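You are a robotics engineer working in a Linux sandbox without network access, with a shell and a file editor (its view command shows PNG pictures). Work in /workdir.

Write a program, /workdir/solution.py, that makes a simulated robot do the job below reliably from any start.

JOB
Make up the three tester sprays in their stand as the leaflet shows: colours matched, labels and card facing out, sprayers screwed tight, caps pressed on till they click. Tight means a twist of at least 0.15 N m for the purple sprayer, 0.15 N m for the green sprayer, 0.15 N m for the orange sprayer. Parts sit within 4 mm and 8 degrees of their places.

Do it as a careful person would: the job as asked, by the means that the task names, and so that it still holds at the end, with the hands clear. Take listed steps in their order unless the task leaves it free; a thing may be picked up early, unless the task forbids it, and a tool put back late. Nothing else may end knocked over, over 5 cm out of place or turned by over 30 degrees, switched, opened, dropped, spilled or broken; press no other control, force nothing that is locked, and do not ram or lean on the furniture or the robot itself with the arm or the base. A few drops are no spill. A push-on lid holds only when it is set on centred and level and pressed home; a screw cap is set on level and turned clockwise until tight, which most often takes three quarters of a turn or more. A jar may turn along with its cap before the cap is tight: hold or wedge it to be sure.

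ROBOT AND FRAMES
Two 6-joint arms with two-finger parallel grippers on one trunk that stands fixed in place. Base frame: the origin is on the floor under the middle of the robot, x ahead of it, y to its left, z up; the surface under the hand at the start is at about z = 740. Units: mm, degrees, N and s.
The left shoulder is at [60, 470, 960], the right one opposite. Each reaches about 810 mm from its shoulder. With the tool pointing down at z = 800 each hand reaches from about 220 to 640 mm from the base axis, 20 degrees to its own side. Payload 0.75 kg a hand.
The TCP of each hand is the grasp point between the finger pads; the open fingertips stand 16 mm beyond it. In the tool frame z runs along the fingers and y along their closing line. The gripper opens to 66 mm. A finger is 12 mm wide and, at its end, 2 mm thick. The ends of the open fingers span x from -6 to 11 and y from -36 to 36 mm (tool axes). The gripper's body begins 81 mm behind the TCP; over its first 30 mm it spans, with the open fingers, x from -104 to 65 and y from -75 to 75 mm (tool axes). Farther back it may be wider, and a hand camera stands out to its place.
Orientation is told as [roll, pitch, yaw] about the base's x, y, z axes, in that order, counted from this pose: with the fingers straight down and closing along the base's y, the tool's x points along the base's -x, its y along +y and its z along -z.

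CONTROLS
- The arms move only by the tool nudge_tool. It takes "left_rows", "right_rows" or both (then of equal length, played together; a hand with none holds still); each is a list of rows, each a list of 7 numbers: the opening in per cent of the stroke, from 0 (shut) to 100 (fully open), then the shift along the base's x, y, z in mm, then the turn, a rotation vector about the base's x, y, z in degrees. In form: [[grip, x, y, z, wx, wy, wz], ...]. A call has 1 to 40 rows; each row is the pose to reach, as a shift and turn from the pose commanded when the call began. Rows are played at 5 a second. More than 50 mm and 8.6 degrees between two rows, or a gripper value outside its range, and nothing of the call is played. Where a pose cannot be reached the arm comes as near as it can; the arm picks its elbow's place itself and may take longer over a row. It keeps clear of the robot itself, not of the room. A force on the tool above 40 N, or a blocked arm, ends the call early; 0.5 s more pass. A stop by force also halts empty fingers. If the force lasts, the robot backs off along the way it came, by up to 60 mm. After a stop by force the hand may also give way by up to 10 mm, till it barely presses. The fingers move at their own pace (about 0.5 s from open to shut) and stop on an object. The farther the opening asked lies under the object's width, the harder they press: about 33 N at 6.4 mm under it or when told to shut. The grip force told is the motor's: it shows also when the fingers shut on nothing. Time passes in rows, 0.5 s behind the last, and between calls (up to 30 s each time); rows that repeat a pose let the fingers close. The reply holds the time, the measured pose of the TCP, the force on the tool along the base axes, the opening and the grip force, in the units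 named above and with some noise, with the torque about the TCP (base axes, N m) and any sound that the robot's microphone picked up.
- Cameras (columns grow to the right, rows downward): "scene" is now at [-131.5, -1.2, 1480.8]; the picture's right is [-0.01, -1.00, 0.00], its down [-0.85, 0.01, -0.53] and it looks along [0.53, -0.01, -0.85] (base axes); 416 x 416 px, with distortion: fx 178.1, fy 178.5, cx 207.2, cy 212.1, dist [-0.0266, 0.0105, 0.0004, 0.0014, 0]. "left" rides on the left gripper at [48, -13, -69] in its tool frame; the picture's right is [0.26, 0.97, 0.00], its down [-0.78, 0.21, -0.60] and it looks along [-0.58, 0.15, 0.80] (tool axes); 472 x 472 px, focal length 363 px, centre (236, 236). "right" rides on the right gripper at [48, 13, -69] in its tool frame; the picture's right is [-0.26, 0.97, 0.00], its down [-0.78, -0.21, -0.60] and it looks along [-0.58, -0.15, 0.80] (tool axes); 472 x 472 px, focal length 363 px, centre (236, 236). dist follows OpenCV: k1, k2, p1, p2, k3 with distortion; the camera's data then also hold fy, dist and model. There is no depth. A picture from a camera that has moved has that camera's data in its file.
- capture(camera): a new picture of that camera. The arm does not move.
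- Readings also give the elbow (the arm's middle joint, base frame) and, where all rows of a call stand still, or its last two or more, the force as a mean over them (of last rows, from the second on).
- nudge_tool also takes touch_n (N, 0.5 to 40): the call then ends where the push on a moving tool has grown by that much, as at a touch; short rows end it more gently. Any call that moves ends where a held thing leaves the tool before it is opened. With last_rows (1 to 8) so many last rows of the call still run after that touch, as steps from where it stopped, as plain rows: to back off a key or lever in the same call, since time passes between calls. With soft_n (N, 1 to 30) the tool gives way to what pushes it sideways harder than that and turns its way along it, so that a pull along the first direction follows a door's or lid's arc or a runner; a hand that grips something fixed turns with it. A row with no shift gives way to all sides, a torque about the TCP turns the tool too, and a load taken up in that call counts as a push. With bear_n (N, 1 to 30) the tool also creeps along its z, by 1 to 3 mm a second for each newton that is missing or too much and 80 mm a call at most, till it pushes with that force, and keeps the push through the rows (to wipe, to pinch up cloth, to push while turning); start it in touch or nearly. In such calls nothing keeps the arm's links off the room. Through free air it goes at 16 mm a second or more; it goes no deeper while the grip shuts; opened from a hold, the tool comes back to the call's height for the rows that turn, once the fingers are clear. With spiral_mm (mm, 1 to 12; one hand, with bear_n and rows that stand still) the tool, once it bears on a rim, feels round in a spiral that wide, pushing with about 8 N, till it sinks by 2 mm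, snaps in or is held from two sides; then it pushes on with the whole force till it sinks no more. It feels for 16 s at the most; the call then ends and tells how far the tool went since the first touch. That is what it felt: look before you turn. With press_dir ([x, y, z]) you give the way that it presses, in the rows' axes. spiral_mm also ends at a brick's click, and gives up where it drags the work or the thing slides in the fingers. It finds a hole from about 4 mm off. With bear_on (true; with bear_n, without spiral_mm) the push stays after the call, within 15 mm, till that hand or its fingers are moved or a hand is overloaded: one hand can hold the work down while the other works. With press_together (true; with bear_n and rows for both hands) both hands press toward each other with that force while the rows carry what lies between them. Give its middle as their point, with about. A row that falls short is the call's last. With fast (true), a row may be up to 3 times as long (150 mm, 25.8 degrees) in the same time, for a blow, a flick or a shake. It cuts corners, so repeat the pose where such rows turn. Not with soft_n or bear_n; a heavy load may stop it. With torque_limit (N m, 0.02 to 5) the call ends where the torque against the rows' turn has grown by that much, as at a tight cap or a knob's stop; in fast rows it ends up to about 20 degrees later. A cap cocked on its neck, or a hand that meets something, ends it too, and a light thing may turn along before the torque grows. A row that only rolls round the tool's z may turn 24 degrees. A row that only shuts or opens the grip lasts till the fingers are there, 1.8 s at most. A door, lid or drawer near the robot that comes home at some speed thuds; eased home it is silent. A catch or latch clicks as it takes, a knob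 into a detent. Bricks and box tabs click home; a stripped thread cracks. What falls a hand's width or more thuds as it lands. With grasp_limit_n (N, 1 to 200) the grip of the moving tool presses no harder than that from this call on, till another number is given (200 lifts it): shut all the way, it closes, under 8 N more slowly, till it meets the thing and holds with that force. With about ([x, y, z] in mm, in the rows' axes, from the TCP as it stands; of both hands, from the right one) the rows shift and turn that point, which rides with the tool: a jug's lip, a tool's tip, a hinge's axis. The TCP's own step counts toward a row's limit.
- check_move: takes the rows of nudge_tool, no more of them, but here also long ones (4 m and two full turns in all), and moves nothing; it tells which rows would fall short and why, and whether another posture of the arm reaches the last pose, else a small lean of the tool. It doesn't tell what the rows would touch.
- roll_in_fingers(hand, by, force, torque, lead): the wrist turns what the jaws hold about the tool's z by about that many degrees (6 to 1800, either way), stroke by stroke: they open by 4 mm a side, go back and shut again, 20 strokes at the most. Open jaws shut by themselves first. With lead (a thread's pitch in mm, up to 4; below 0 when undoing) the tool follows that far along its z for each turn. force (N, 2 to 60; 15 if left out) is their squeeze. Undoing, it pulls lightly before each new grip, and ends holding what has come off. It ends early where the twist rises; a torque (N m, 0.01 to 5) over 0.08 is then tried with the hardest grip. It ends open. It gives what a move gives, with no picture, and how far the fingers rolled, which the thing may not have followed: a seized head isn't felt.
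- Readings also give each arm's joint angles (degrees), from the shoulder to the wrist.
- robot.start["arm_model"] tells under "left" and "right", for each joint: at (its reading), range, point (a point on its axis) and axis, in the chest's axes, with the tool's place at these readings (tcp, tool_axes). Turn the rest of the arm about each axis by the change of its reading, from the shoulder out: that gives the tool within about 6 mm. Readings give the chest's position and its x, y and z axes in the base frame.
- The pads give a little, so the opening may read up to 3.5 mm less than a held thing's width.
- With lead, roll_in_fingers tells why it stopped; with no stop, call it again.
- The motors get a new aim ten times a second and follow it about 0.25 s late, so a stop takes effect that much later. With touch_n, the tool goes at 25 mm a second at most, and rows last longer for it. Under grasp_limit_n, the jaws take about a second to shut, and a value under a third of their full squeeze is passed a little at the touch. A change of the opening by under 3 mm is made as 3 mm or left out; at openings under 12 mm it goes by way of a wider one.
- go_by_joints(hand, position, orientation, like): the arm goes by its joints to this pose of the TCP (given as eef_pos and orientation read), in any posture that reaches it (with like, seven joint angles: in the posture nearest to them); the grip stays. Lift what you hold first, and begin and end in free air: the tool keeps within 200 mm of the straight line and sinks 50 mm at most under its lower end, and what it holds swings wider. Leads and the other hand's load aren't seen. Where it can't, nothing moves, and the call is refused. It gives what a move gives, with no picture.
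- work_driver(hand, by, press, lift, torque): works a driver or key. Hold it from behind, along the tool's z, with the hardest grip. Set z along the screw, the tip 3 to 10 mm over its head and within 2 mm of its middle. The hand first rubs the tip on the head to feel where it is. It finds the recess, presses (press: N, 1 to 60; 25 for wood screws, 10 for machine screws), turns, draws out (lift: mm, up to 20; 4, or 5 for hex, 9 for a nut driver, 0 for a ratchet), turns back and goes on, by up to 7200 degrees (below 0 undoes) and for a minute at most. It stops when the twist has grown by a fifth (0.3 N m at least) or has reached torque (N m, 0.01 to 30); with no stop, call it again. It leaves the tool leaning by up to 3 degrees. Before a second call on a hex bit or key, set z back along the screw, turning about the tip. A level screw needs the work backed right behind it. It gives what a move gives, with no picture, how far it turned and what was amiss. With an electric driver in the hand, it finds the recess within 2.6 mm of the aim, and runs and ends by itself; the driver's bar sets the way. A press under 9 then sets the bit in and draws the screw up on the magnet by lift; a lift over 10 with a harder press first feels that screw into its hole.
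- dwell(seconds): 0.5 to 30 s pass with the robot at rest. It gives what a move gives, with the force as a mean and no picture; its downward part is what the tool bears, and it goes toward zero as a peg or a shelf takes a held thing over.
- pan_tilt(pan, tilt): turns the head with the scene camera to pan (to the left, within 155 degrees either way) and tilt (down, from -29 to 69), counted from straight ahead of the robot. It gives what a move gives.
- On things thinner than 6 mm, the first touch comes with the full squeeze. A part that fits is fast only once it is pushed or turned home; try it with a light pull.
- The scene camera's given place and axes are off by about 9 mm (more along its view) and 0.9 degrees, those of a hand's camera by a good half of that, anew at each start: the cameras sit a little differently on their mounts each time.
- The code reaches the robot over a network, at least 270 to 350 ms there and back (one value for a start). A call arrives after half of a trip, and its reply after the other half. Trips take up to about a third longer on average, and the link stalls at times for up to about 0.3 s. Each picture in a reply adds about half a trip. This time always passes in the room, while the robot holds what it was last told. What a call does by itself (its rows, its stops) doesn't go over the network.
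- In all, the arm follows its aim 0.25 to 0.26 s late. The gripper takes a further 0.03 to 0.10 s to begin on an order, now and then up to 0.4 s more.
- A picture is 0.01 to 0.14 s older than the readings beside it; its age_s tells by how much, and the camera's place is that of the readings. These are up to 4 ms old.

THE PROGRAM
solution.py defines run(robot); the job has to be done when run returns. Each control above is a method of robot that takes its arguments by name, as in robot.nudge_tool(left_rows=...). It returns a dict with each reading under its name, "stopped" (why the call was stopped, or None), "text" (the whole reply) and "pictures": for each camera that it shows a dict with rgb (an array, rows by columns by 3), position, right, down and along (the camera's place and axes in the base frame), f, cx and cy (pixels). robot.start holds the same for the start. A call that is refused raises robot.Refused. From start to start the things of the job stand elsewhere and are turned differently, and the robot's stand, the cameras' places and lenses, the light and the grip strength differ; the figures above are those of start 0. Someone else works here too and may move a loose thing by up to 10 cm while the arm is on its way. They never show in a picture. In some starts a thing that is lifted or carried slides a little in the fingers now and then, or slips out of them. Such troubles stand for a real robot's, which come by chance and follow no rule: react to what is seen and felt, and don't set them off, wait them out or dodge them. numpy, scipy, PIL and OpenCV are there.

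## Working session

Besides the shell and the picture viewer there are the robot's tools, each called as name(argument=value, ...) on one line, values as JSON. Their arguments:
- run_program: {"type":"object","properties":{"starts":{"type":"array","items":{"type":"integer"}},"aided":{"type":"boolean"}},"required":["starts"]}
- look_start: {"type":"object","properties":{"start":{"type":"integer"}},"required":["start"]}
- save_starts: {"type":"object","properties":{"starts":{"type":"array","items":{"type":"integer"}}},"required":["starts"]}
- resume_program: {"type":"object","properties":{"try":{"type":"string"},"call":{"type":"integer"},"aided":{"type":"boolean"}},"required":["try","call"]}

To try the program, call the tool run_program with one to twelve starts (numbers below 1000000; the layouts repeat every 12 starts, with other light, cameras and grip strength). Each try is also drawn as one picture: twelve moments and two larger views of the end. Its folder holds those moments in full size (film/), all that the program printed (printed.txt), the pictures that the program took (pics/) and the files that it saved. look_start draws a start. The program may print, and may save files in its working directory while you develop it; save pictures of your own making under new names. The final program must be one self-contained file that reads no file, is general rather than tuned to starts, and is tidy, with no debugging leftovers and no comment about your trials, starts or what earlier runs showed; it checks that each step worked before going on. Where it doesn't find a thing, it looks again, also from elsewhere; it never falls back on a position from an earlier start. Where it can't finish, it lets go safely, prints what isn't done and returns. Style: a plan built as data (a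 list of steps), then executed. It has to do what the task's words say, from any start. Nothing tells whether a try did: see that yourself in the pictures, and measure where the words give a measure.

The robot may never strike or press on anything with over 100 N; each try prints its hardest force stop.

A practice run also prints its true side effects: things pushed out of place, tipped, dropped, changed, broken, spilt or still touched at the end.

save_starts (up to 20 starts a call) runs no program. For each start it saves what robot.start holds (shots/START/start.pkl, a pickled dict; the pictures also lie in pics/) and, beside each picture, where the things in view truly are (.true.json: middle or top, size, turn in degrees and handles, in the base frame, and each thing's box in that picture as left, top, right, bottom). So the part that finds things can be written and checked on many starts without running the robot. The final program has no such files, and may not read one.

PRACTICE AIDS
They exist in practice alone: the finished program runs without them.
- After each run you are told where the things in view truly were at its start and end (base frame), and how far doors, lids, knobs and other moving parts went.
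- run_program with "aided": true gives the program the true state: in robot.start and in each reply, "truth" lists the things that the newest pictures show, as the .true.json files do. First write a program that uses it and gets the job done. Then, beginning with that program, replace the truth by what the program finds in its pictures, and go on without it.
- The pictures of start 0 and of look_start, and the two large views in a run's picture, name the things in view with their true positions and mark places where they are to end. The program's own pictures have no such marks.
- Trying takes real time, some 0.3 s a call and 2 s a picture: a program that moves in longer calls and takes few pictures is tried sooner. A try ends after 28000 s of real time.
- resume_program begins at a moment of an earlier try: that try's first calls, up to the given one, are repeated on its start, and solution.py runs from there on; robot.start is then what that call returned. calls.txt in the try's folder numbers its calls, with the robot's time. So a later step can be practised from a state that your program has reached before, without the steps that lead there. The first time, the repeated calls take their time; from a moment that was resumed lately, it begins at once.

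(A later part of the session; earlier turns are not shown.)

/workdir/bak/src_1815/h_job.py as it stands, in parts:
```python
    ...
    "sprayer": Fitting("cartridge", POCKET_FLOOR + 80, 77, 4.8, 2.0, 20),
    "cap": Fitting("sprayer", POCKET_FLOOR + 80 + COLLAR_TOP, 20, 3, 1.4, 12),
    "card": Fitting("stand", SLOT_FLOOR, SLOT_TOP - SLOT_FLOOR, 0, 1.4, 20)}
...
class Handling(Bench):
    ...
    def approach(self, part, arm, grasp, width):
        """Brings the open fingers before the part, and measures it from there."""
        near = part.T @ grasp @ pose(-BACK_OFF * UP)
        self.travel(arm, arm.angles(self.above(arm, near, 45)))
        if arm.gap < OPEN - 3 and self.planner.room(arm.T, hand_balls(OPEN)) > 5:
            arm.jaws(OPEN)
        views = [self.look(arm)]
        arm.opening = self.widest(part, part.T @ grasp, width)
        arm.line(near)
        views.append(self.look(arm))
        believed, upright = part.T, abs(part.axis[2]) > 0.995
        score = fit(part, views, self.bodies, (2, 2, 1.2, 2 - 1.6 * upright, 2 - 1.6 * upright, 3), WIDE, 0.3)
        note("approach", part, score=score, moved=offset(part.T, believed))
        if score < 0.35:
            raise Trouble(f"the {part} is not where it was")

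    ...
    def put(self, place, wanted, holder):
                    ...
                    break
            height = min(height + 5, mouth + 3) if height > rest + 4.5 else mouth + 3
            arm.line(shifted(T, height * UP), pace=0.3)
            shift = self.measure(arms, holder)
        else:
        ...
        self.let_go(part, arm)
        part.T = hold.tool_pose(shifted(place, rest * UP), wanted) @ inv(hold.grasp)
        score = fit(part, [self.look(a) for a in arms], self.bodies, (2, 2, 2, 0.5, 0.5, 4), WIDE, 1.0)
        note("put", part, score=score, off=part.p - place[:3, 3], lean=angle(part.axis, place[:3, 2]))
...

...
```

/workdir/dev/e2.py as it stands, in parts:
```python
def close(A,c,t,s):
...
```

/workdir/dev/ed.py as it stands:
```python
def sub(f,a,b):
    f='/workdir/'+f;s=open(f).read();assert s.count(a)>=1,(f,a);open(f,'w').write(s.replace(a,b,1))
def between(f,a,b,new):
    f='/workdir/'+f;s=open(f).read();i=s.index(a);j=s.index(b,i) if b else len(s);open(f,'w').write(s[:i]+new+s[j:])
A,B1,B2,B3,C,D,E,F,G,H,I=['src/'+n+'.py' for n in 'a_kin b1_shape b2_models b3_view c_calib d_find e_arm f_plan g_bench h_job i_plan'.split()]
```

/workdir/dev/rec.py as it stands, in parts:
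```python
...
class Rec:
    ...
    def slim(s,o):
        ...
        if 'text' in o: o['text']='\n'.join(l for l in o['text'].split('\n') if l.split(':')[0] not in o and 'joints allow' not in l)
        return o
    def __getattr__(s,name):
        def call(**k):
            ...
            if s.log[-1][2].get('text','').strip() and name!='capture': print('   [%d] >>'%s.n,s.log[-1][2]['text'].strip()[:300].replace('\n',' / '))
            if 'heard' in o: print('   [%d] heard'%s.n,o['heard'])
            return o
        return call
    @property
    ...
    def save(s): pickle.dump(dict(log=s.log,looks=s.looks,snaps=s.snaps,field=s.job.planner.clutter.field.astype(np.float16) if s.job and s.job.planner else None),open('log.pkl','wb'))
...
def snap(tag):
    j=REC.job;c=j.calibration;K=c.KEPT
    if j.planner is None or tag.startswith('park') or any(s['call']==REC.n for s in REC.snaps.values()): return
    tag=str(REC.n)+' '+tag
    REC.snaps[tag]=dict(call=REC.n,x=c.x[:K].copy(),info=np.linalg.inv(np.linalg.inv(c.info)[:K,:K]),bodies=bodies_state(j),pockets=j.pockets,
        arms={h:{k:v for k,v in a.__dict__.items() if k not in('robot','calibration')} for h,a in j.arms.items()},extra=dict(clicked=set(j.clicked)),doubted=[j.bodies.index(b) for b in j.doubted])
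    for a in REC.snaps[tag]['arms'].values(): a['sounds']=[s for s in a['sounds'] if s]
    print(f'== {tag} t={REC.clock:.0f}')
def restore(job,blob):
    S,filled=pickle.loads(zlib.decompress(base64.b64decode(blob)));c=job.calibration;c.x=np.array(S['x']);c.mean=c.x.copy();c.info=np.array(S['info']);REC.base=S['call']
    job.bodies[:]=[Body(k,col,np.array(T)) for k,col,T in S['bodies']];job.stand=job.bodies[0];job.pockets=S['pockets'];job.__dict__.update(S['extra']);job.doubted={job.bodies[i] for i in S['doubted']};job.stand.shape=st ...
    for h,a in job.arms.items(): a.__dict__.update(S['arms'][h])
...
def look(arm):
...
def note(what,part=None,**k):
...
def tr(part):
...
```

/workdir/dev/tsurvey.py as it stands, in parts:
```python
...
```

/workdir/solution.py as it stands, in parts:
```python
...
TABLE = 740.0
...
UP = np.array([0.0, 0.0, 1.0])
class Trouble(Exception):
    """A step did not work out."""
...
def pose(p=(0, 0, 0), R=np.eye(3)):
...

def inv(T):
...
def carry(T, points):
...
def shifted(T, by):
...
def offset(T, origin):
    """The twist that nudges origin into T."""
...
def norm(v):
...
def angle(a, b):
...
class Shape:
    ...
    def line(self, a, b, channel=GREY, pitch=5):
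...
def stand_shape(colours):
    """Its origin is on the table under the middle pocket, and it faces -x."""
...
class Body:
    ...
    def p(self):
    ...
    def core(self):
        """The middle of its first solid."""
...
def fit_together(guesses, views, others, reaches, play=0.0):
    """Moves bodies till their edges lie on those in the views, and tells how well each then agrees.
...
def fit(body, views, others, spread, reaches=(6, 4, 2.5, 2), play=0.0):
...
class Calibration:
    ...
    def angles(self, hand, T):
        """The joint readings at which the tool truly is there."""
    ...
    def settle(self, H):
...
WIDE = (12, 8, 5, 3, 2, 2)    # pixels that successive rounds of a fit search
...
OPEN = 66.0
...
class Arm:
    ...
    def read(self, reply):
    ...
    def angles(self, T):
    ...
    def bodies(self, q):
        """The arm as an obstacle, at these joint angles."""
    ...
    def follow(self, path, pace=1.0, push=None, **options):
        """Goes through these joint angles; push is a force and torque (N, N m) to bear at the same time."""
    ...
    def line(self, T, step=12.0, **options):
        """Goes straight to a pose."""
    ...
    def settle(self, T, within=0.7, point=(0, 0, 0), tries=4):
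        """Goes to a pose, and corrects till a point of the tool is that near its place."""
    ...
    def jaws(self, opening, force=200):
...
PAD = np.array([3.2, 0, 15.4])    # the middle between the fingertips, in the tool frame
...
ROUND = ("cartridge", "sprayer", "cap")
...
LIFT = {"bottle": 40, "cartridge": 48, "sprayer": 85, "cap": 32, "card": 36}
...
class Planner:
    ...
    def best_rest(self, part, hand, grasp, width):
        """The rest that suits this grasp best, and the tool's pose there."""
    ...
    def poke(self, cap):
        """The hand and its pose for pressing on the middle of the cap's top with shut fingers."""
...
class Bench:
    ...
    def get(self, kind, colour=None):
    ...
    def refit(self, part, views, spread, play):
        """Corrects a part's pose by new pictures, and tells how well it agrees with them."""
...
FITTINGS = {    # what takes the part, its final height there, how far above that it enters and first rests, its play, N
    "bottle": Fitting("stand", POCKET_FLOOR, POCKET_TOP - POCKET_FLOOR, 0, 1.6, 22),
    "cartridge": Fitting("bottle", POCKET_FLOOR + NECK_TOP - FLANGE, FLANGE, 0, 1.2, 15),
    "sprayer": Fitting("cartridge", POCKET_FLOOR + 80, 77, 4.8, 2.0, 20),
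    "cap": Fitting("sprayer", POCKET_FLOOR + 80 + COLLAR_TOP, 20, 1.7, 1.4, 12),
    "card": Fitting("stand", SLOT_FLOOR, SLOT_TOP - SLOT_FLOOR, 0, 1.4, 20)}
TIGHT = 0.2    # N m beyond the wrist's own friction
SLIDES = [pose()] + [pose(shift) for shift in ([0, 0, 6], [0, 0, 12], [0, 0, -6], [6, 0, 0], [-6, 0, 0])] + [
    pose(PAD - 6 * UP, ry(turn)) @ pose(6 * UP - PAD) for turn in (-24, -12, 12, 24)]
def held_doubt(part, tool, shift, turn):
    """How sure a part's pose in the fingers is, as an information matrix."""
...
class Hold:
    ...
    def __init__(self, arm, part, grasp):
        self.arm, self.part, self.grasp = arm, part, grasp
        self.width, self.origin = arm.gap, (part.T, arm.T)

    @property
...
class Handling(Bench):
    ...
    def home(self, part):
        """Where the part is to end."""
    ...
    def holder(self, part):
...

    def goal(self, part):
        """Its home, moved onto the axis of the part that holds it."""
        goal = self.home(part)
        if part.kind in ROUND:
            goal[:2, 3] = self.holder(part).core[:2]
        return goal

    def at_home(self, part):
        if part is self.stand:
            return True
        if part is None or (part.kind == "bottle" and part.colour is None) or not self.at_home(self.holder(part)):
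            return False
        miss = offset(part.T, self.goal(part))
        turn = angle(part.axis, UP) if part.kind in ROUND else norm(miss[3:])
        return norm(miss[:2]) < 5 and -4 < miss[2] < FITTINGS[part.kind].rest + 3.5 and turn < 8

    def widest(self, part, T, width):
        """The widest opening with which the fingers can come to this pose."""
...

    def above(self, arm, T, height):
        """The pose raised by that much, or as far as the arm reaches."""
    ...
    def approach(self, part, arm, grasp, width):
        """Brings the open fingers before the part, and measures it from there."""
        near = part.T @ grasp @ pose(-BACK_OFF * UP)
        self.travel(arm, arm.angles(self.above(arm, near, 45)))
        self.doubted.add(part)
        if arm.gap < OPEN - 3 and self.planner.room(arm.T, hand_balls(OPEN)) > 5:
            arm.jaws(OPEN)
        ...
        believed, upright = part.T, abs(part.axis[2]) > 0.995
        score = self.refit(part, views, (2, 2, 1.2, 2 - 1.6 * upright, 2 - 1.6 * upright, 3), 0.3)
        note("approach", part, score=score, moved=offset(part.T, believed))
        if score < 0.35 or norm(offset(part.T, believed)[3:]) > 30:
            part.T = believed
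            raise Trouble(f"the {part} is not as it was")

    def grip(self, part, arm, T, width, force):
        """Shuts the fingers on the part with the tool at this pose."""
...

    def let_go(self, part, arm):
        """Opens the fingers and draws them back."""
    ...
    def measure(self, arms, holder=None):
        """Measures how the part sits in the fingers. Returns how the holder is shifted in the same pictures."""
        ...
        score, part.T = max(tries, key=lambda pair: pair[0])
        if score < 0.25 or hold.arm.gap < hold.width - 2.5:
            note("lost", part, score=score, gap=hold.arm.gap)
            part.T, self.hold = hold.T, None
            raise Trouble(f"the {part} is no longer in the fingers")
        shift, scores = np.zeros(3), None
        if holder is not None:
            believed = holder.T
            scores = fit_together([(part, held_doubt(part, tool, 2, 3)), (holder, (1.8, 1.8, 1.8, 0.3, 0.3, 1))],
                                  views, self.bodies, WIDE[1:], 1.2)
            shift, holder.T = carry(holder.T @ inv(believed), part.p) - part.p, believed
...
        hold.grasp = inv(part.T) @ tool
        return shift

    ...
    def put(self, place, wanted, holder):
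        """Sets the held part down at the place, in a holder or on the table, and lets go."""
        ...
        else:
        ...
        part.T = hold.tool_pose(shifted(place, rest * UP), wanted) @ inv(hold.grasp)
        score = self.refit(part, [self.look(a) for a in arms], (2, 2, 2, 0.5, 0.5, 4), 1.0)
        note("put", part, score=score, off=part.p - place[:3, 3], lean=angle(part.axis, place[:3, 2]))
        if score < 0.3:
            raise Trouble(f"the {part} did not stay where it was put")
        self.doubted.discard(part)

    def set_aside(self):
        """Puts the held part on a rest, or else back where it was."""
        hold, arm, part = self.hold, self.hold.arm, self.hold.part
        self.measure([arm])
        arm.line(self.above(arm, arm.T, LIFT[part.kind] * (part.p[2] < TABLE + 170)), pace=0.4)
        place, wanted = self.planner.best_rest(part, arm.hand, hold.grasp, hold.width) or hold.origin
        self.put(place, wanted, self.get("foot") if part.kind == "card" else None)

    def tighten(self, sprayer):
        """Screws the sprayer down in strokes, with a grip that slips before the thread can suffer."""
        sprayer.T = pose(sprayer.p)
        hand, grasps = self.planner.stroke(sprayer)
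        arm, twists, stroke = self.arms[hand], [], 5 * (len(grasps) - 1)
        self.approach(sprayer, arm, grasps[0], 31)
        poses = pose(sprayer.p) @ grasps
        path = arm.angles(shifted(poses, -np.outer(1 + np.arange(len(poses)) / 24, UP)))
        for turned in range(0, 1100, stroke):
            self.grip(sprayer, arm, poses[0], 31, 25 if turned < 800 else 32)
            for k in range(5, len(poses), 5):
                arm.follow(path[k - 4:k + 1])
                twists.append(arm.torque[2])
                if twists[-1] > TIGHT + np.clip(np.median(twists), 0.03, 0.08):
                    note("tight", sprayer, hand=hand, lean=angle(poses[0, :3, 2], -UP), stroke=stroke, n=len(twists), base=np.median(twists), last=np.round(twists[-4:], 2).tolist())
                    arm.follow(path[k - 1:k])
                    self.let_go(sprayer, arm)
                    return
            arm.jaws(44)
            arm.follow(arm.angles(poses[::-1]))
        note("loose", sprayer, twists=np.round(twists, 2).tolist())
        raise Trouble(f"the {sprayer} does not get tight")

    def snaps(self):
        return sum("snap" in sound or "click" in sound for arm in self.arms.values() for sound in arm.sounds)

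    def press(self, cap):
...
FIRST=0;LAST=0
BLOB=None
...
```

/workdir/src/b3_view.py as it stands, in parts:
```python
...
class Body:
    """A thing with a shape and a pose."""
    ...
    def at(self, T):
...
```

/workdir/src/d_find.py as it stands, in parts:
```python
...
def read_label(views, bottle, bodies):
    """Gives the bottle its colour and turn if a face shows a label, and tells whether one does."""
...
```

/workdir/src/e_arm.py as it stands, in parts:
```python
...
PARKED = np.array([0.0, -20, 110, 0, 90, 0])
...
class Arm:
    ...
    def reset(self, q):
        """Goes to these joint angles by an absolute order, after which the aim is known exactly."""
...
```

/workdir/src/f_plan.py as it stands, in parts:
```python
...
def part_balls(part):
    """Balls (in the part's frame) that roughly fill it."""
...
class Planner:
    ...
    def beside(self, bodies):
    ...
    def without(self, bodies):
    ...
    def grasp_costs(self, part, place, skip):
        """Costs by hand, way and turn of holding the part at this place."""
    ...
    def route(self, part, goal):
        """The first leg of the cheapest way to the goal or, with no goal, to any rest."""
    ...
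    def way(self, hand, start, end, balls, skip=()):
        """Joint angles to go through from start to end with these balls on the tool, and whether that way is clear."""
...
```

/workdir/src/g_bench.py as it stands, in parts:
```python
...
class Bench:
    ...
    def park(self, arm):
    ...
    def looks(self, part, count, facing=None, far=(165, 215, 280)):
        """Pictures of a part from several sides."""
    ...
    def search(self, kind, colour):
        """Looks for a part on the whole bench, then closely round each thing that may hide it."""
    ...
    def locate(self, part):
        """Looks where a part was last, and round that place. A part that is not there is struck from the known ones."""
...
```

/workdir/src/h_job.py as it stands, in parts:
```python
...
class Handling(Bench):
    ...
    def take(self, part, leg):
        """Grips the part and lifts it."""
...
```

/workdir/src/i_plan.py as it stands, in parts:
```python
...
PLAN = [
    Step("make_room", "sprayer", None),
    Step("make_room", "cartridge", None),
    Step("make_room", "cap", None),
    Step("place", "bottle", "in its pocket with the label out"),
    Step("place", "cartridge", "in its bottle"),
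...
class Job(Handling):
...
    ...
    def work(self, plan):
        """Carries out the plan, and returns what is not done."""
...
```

```bash
cd /workdir && python3 - <<'EOF'
exec(open('dev/ed.py').read())
sub(H,'COLLAR_TOP, 20, 3, 1.4, 12)','COLLAR_TOP, 20, 1.7, 1.4, 12)')
sub(H,'''        self.arm, self.part, self.grasp = arm, part, grasp
''','''        self.arm, self.part, self.grasp = arm, part, grasp
        self.width, self.origin = arm.gap, (part.T, arm.T)
''')
sub(H,'''    def widest(self''','''    def goal(self, part):
        """Its home, moved onto the axis of the part that holds it."""
        goal = self.home(part)
        if part.kind in ROUND:
            goal[:2, 3] = self.holder(part).core[:2]
        return goal

    def at_home(self, part):
        if part is self.stand:
            return True
        if part is None or (part.kind == "bottle" and part.colour is None) or not self.at_home(self.holder(part)):
            return False
        miss = offset(part.T, self.goal(part))
        turn = angle(part.axis, UP) if part.kind in ROUND else norm(miss[3:])
        return norm(miss[:2]) < 5 and -4 < miss[2] < FITTINGS[part.kind].rest + 3.5 and turn < 8

    def widest(self''')
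sub(H,'''arm.angles(self.above(arm, near, 45)))
''','''arm.angles(self.above(arm, near, 45)))
        self.doubted.add(part)
''')
between(H,'        score = fit(part, views, self.bodies, (2, 2, 1.2','    def grip','''        score = self.refit(part, views, (2, 2, 1.2, 2 - 1.6 * upright, 2 - 1.6 * upright, 3), 0.3)
        note("approach", part, score=score, moved=offset(part.T, believed))
        if score < 0.35 or norm(offset(part.T, believed)[3:]) > 30:
            part.T = believed
            raise Trouble(f"the {part} is not as it was")

''')
between(H,'''        shift, scores = np.zeros(3), None''','        hold.grasp = inv(part.T) @ tool','''        if score < 0.25 or hold.arm.gap < hold.width - 2.5:
            note("lost", part, score=score, gap=hold.arm.gap)
            part.T, self.hold = hold.T, None
            raise Trouble(f"the {part} is no longer in the fingers")
        shift, scores = np.zeros(3), None
        if holder is not None:
            believed = holder.T
            scores = fit_together([(part, held_doubt(part, tool, 2, 3)), (holder, (1.8, 1.8, 1.8, 0.3, 0.3, 1))],
                                  views, self.bodies, WIDE[1:], 1.2)
            shift, holder.T = carry(holder.T @ inv(believed), part.p) - part.p, believed
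        note("measure", part, k=int(np.argmax([t[0] for t in tries])), score=score, both=np.round(scores or 0, 2).tolist(), moved=offset(inv(tool) @ part.T, inv(hold.grasp)), shift=shift, gap=hold.arm.gap)
''')
between(H,'        score = fit(part, [self.look(a)',None,'''        score = self.refit(part, [self.look(a) for a in arms], (2, 2, 2, 0.5, 0.5, 4), 1.0)
        note("put", part, score=score, off=part.p - place[:3, 3], lean=angle(part.axis, place[:3, 2]))
        if score < 0.3:
            raise Trouble(f"the {part} did not stay where it was put")
        self.doubted.discard(part)

    def set_aside(self):
        """Puts the held part on a rest, or else back where it was."""
        hold, arm, part = self.hold, self.hold.arm, self.hold.part
        self.measure([arm])
        arm.line(self.above(arm, arm.T, LIFT[part.kind] * (part.p[2] < TABLE + 170)), pace=0.4)
        place, wanted = self.planner.best_rest(part, arm.hand, hold.grasp, hold.width) or hold.origin
        self.put(place, wanted, self.get("foot") if part.kind == "card" else None)

    def tighten(self, sprayer):
        """Screws the sprayer down in strokes, with a grip that slips before the thread can suffer."""
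        sprayer.T = pose(sprayer.p)
        hand, grasps = self.planner.stroke(sprayer)
        arm, twists, stroke = self.arms[hand], [], 5 * (len(grasps) - 1)
        self.approach(sprayer, arm, grasps[0], 31)
        poses = pose(sprayer.p) @ grasps
        path = arm.angles(shifted(poses, -np.outer(1 + np.arange(len(poses)) / 24, UP)))
        for turned in range(0, 1100, stroke):
            self.grip(sprayer, arm, poses[0], 31, 25 if turned < 800 else 32)
            for k in range(5, len(poses), 5):
                arm.follow(path[k - 4:k + 1])
                twists.append(arm.torque[2])
                if twists[-1] > TIGHT + np.clip(np.median(twists), 0.03, 0.08):
                    note("tight", sprayer, hand=hand, lean=angle(poses[0, :3, 2], -UP), stroke=stroke, n=len(twists), base=np.median(twists), last=np.round(twists[-4:], 2).tolist())
                    arm.follow(path[k - 1:k])
                    self.let_go(sprayer, arm)
                    return
            arm.jaws(44)
            arm.follow(arm.angles(poses[::-1]))
        note("loose", sprayer, twists=np.round(twists, 2).tolist())
        raise Trouble(f"the {sprayer} does not get tight")

    def snaps(self):
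        return sum("snap" in sound or "click" in sound for arm in self.arms.values() for sound in arm.sounds)

    def press(self, cap):
        """Presses on the cap with shut fingers, harder and harder till it clicks."""
        cap.T = pose(cap.p)
        hand, grasp = self.planner.poke(cap)
        arm, snaps = self.arms[hand], self.snaps()
        self.approach(cap, arm, grasp, 36)
        T = pose(cap.p) @ grasp
        arm.jaws(0)
        arm.settle(shifted(T, 4 * UP), 0.8, PAD)
        for force in (4, 10, 14, 18, 22):
            arm.follow([arm.angles(shifted(T, -2 * UP))], pace=0.4, push=np.array([0, 0, -force, 0, 0, 0.0]))
            note("press", cap, force=force, off=offset(arm.T, T)[:3], felt=arm.force, true=tr(cap))
            if self.snaps() > snaps:
                break
        arm.line(shifted(T, 30 * UP), pace=0.4)
        arm.jaws(OPEN)
''')
sub(H,'SLIDES = [','TIGHT = 0.2    # N m beyond the wrist\'s own friction\nSLIDES = [')
R='dev/rec.py'
sub(R,"j=REC.job;c=j.calibration;K=c.KEPT","j=REC.job;c=j.calibration;K=c.KEPT\n    if j.planner is None or tag.startswith('park') or any(s['call']==REC.n for s in REC.snaps.values()): return\n    tag=str(REC.n)+' '+tag")
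sub(R,"if k not in('robot','calibration','heard')}","if k not in('robot','calibration')}")
sub(R,"extra={k:set(v) for k,v in j.__dict__.items() if isinstance(v,set)})","extra=dict(clicked=set(j.clicked)),doubted=[j.bodies.index(b) for b in j.doubted])\n    for a in REC.snaps[tag]['arms'].values(): a['sounds']=[s for s in a['sounds'] if s]")
sub(R,"print(f'== {tag} call {REC.n} t={REC.clock:.0f}')","print(f'== {tag} t={REC.clock:.0f}')")
sub(R,"job.__dict__.update(S['extra'])","job.__dict__.update(S['extra']);job.doubted={job.bodies[i] for i in S['doubted']};job.stand.shape=stand_shape(job.pockets)")
sub(R,"            return o\n        return call","            if 'heard' in o: print('   [%d] heard'%s.n,o['heard'])\n            return o\n        return call")
EOF
cat > dev/full.py <<'EOF'
def run(robot):
  import io,sys
  r=Rec(robot);plan=PLAN;out=sys.stdout;sys.stdout=open('out.txt','w')
  try:
    j=r.job=Job(r)
    if BLOB:
        restore(j,BLOB);plan=PLAN[FIRST:]
    undone=j.work(plan[:LAST])
  except Exception: undone=['CRASH'];traceback.print_exc(file=sys.stdout)
  finally: r.save();sys.stdout.close();sys.stdout=out
  print('UNDONE',undone,'setbacks',open('out.txt').read().count('Setback'))
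EOF
cat > mk.sh <<'EOF'
#!/bin/bash
# mk.sh EXPERIMENT [RUN CALL]: builds solution.py; with RUN CALL embeds that snapshot as BLOB; env FIRST/LAST slice PLAN
cd /workdir; cat src/*.py dev/rec.py > solution.py
echo "FIRST=${FIRST:-0};LAST=${LAST:-99}" >> solution.py
if [ -n "$2" ]; then python3 - "$2" "$3" >> solution.py <<'P'
import pickle,sys,zlib,base64
D=pickle.load(open(f'runs/{sys.argv[1]}/log.pkl','rb'));tag,S=[(k,s) for k,s in D['snaps'].items() if s['call']==int(sys.argv[2])][0];print(tag,file=sys.stderr)
print('BLOB=%r'%base64.b64encode(zlib.compress(pickle.dumps((S,D['field']<0)))).decode())
P
else echo 'BLOB=None' >> solution.py; fi
cat dev/$1.py >> solution.py; python3 -c "import ast;ast.parse(open('solution.py').read())"
EOF
```

```text
(no output)
```

Create /workdir/src/i_plan.py:
```python


# --------------------------------------------------------------------- job

Step = collections.namedtuple("Step", "action kind outcome")    # each is done for all parts of its kind
PLAN = [
    Step("make_room", "sprayer", None),
    Step("make_room", "cartridge", None),
    Step("make_room", "cap", None),
    Step("place", "bottle", "in its pocket with the label out"),
    Step("place", "cartridge", "in its bottle"),
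    Step("screw", "sprayer", "screwed tight"),
    Step("click", "cap", "pressed on"),
    Step("place", "card", "in its slot"),
    Step("inspect", "bottle", "seen in its place at the end"),
    Step("inspect", "cap", "seen in its place at the end"),
    Step("inspect", "card", "seen in its place at the end")]
ATTEMPTS = 5


class Job(Handling):
    """The actions of the plan. Each may be repeated, and raises Trouble unless it has worked."""

    def __init__(self, robot):
        super().__init__(robot)
        self.troubles, self.clicked = (Trouble, robot.Refused, ValueError, IndexError), set()

    def loose(self):
        return [b for b in self.bodies if b.kind in FITTINGS and not self.at_home(b)]

    def find(self, kind, colour):
        """The part, after a new look at all whose places are in doubt."""
        while self.doubted:
            self.locate(next(iter(self.doubted)))
        for _ in range(4):
            if self.get(kind, colour) is not None:
                return self.get(kind, colour)
            if kind == "bottle" and self.get(kind) is not None:
                self.identify(self.get(kind))
            else:
                self.search(kind, colour)
        raise Trouble(f"the {Body(kind, colour, pose())} cannot be made out")

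    def identify(self, bottle):
        """Looks for the bottle's label on each face; where none shows, moves it into the open."""
        for face in sorted(np.r_[bottle.T[:3, :2].T, -bottle.T[:3, :2].T], key=lambda face: -face[0]):
            if read_label(self.looks(bottle, 1, face), bottle, self.bodies):
                note("identified", bottle)
                return
        self.hop(bottle, None)

    def hop(self, part, goal, depth=0):
        """Moves the part to the goal, or to a rest on the way there; or else moves what hinders that."""
        leg = self.planner.route(part, goal)
        note("route", part, cost=leg.cost, hand=leg.hand, lean=angle(leg.first[:3, 2], -UP), to=leg.place[:3, 3])
        if leg.cost < np.inf:
            self.take(part, leg)
            holder = self.holder(part) if leg.place is goal else self.get("foot") if part.kind == "card" else None
            self.put(leg.place, leg.place @ leg.last, holder)
            return
        ends = np.array([part.middle] + ([] if goal is None else [goal[:3, 3]]))
        others = sorted((b for b in self.loose() if b is not part and b.kind != "card"),
                        key=lambda b: norm(b.middle - ends).min())
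        for count in range(1, min(len(others), 3) + 1) if depth < 2 else ():
            if self.planner.without(others[:count]).route(part, goal).cost < np.inf:
                self.hop(others[count - 1], None, depth + 1)
                return
        self.doubted.add(part)
        raise Trouble(f"there is no way to move the {part}")

    def make_room(self, kind, colour):
        """Moves a part into the open if it lies in the stand, or would be hard to reach once that is filled."""
        filling = [Body(k, c, pose()) for k in ("bottle", "sprayer") for c in range(3)]
        filling = [body.at(self.home(body)) for body in filling]
        for _ in range(3):
            part = self.find(kind, colour)
            earlier = [b for b in self.bodies if b.kind in list(FITTINGS)[:list(FITTINGS).index(kind)]]
            later = self.planner.without(earlier).beside(filling).grasp_costs(part, part.T, [part]).min()
            unfilled = self.planner.without(earlier).grasp_costs(part, part.T, [part]).min()
            room = self.planner.without(self.bodies).beside(filling).room(shifted(part.T, 10 * UP), part_balls(part))
            if room > 6 and later <= unfilled + 4:
                return
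            self.hop(part, None)

    def place(self, kind, colour):
        for _ in range(7):
            part = self.find(kind, colour)
            if not self.at_home(self.holder(part)):
                raise Trouble(f"what is to hold the {part} is not in its place")
            if self.at_home(part):
                return part
            self.hop(part, self.goal(part))
        raise Trouble(f"the {part} does not get to its place")

    def screw(self, kind, colour):
        sprayer = self.place(kind, colour)
        self.tighten(sprayer)
        bottle, views = self.holder(self.holder(sprayer)), self.looks(sprayer, 2)
        sprayer.T = shifted(pose([*bottle.p[:2], self.home(sprayer)[2, 3]]), 2.4 * UP)
        scores = fit_together([(sprayer, (2, 2, 3, 1, 1, 1)), (bottle, (2, 2, 1.5, 0.5, 0.5, 4))], views, self.bodies, WIDE, 1.0)
        rise = (sprayer.p - self.home(sprayer)[:3, 3] - bottle.p + self.home(bottle)[:3, 3])[2]
        note("screwed", sprayer, rise=rise, scores=np.round(scores, 2).tolist())
        if scores[0] < 0.3 or rise > 2.6:
            raise Trouble(f"the {sprayer} is not screwed down")
        self.doubted.discard(sprayer)

    def click(self, kind, colour):
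        cap = self.place(kind, colour)
        self.press(cap)
        if self.snaps() <= len(self.clicked):
            raise Trouble(f"the {cap} did not click")
        self.clicked.add(colour)
        self.doubted.discard(cap)

    def inspect(self, kind, colour):
        part = self.find(kind, colour)
        score = self.refit(part, self.looks(part, 2, -self.stand.T[:3, 0]), (2, 2, 2, 2, 2, 4), 0.5)
        note("inspect", part, score=score, off=offset(part.T, self.home(part)))
        if score < 0.3 or not self.at_home(part):
            self.doubted.add(part)
            raise Trouble(f"the {part} is not in its place")

    def recover(self):
        """Puts down what is held, and takes both arms out of the way."""
        for _ in range(3):
            with contextlib.suppress(*self.troubles):
                if self.hold is not None:
                    self.set_aside()
        for arm in self.arms.values():
            with contextlib.suppress(*self.troubles):
                if not arm.parked and self.planner is not None:
                    self.let_go(None, arm)
        for arm in self.arms.values():
            with contextlib.suppress(*self.troubles):
                if self.planner is not None:
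                    self.park(arm)
                arm.reset(PARKED)
                arm.jaws(OPEN)

    def attempt(self, action, *arguments):
        """Tries an action once, and tells whether it worked."""
        try:
            getattr(self, action)(*arguments)
            snap(" ".join(map(str, (action, *arguments))))
            return True
        except self.troubles as trouble:
            print(f"Setback: {trouble}.")
            if not isinstance(trouble, Trouble): traceback.print_exc(file=__import__("sys").stdout)
            self.recover()
            snap("recovered")
            return False

    def work(self, plan):
        """Carries out the plan, and returns what is not done."""
        if self.planner is None and not any(self.attempt("survey") for _ in range(3)):
            return ["the bench could not be made out"]
        undone = []
        for action, kind, outcome in plan:
            colours = [None] if kind == "card" else [0, 1, 2]
            for _ in range(ATTEMPTS if outcome else 2):
                colours = [colour for colour in colours if not self.attempt(action, kind, colour)]
            undone += [f"the {Body(kind, colour, pose())} is not {outcome}" for colour in colours if outcome]
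        for arm in self.arms.values():
            self.attempt("park", arm)
        return undone
```

```text
New file created successfully at /workdir/src/i_plan.py
```

```bash
cd /workdir && sed -i 's/j=Handling(Fake)/j=Job(Fake)/; s/Arm.reset=lambda s:None/Arm.reset=lambda s,q:None;Fake.Refused=KeyError/; s/np.array(j.planner.way(h,PARKED,q,hand_balls(66)))/j.planner.way(h,PARKED,q,hand_balls(66))[1]/' dev/tsurvey.py
python3 dev/tsurvey.py 011_start24 2>&1 | tail -5; LAST=0 ./mk.sh full
```

```text
card {'score': np.float64(0.5740814364706863), 'foot': np.float64(0.6550060616949646), 'at': array([ 0.86, -0.27, -6.61])}
011_start24 23s ['purple bottle', 'orange bottle', 'green bottle', 'purple cap', 'purple cartridge', 'purple sprayer', 'green cap', 'green sprayer', 'green cartridge', 'orange cap', 'orange cartridge', 'orange sprayer']
right [ 34.33  25.19 105.53  20.29  38.87  28.64] 0.3990297317504883
True 0.31223368644714355
```

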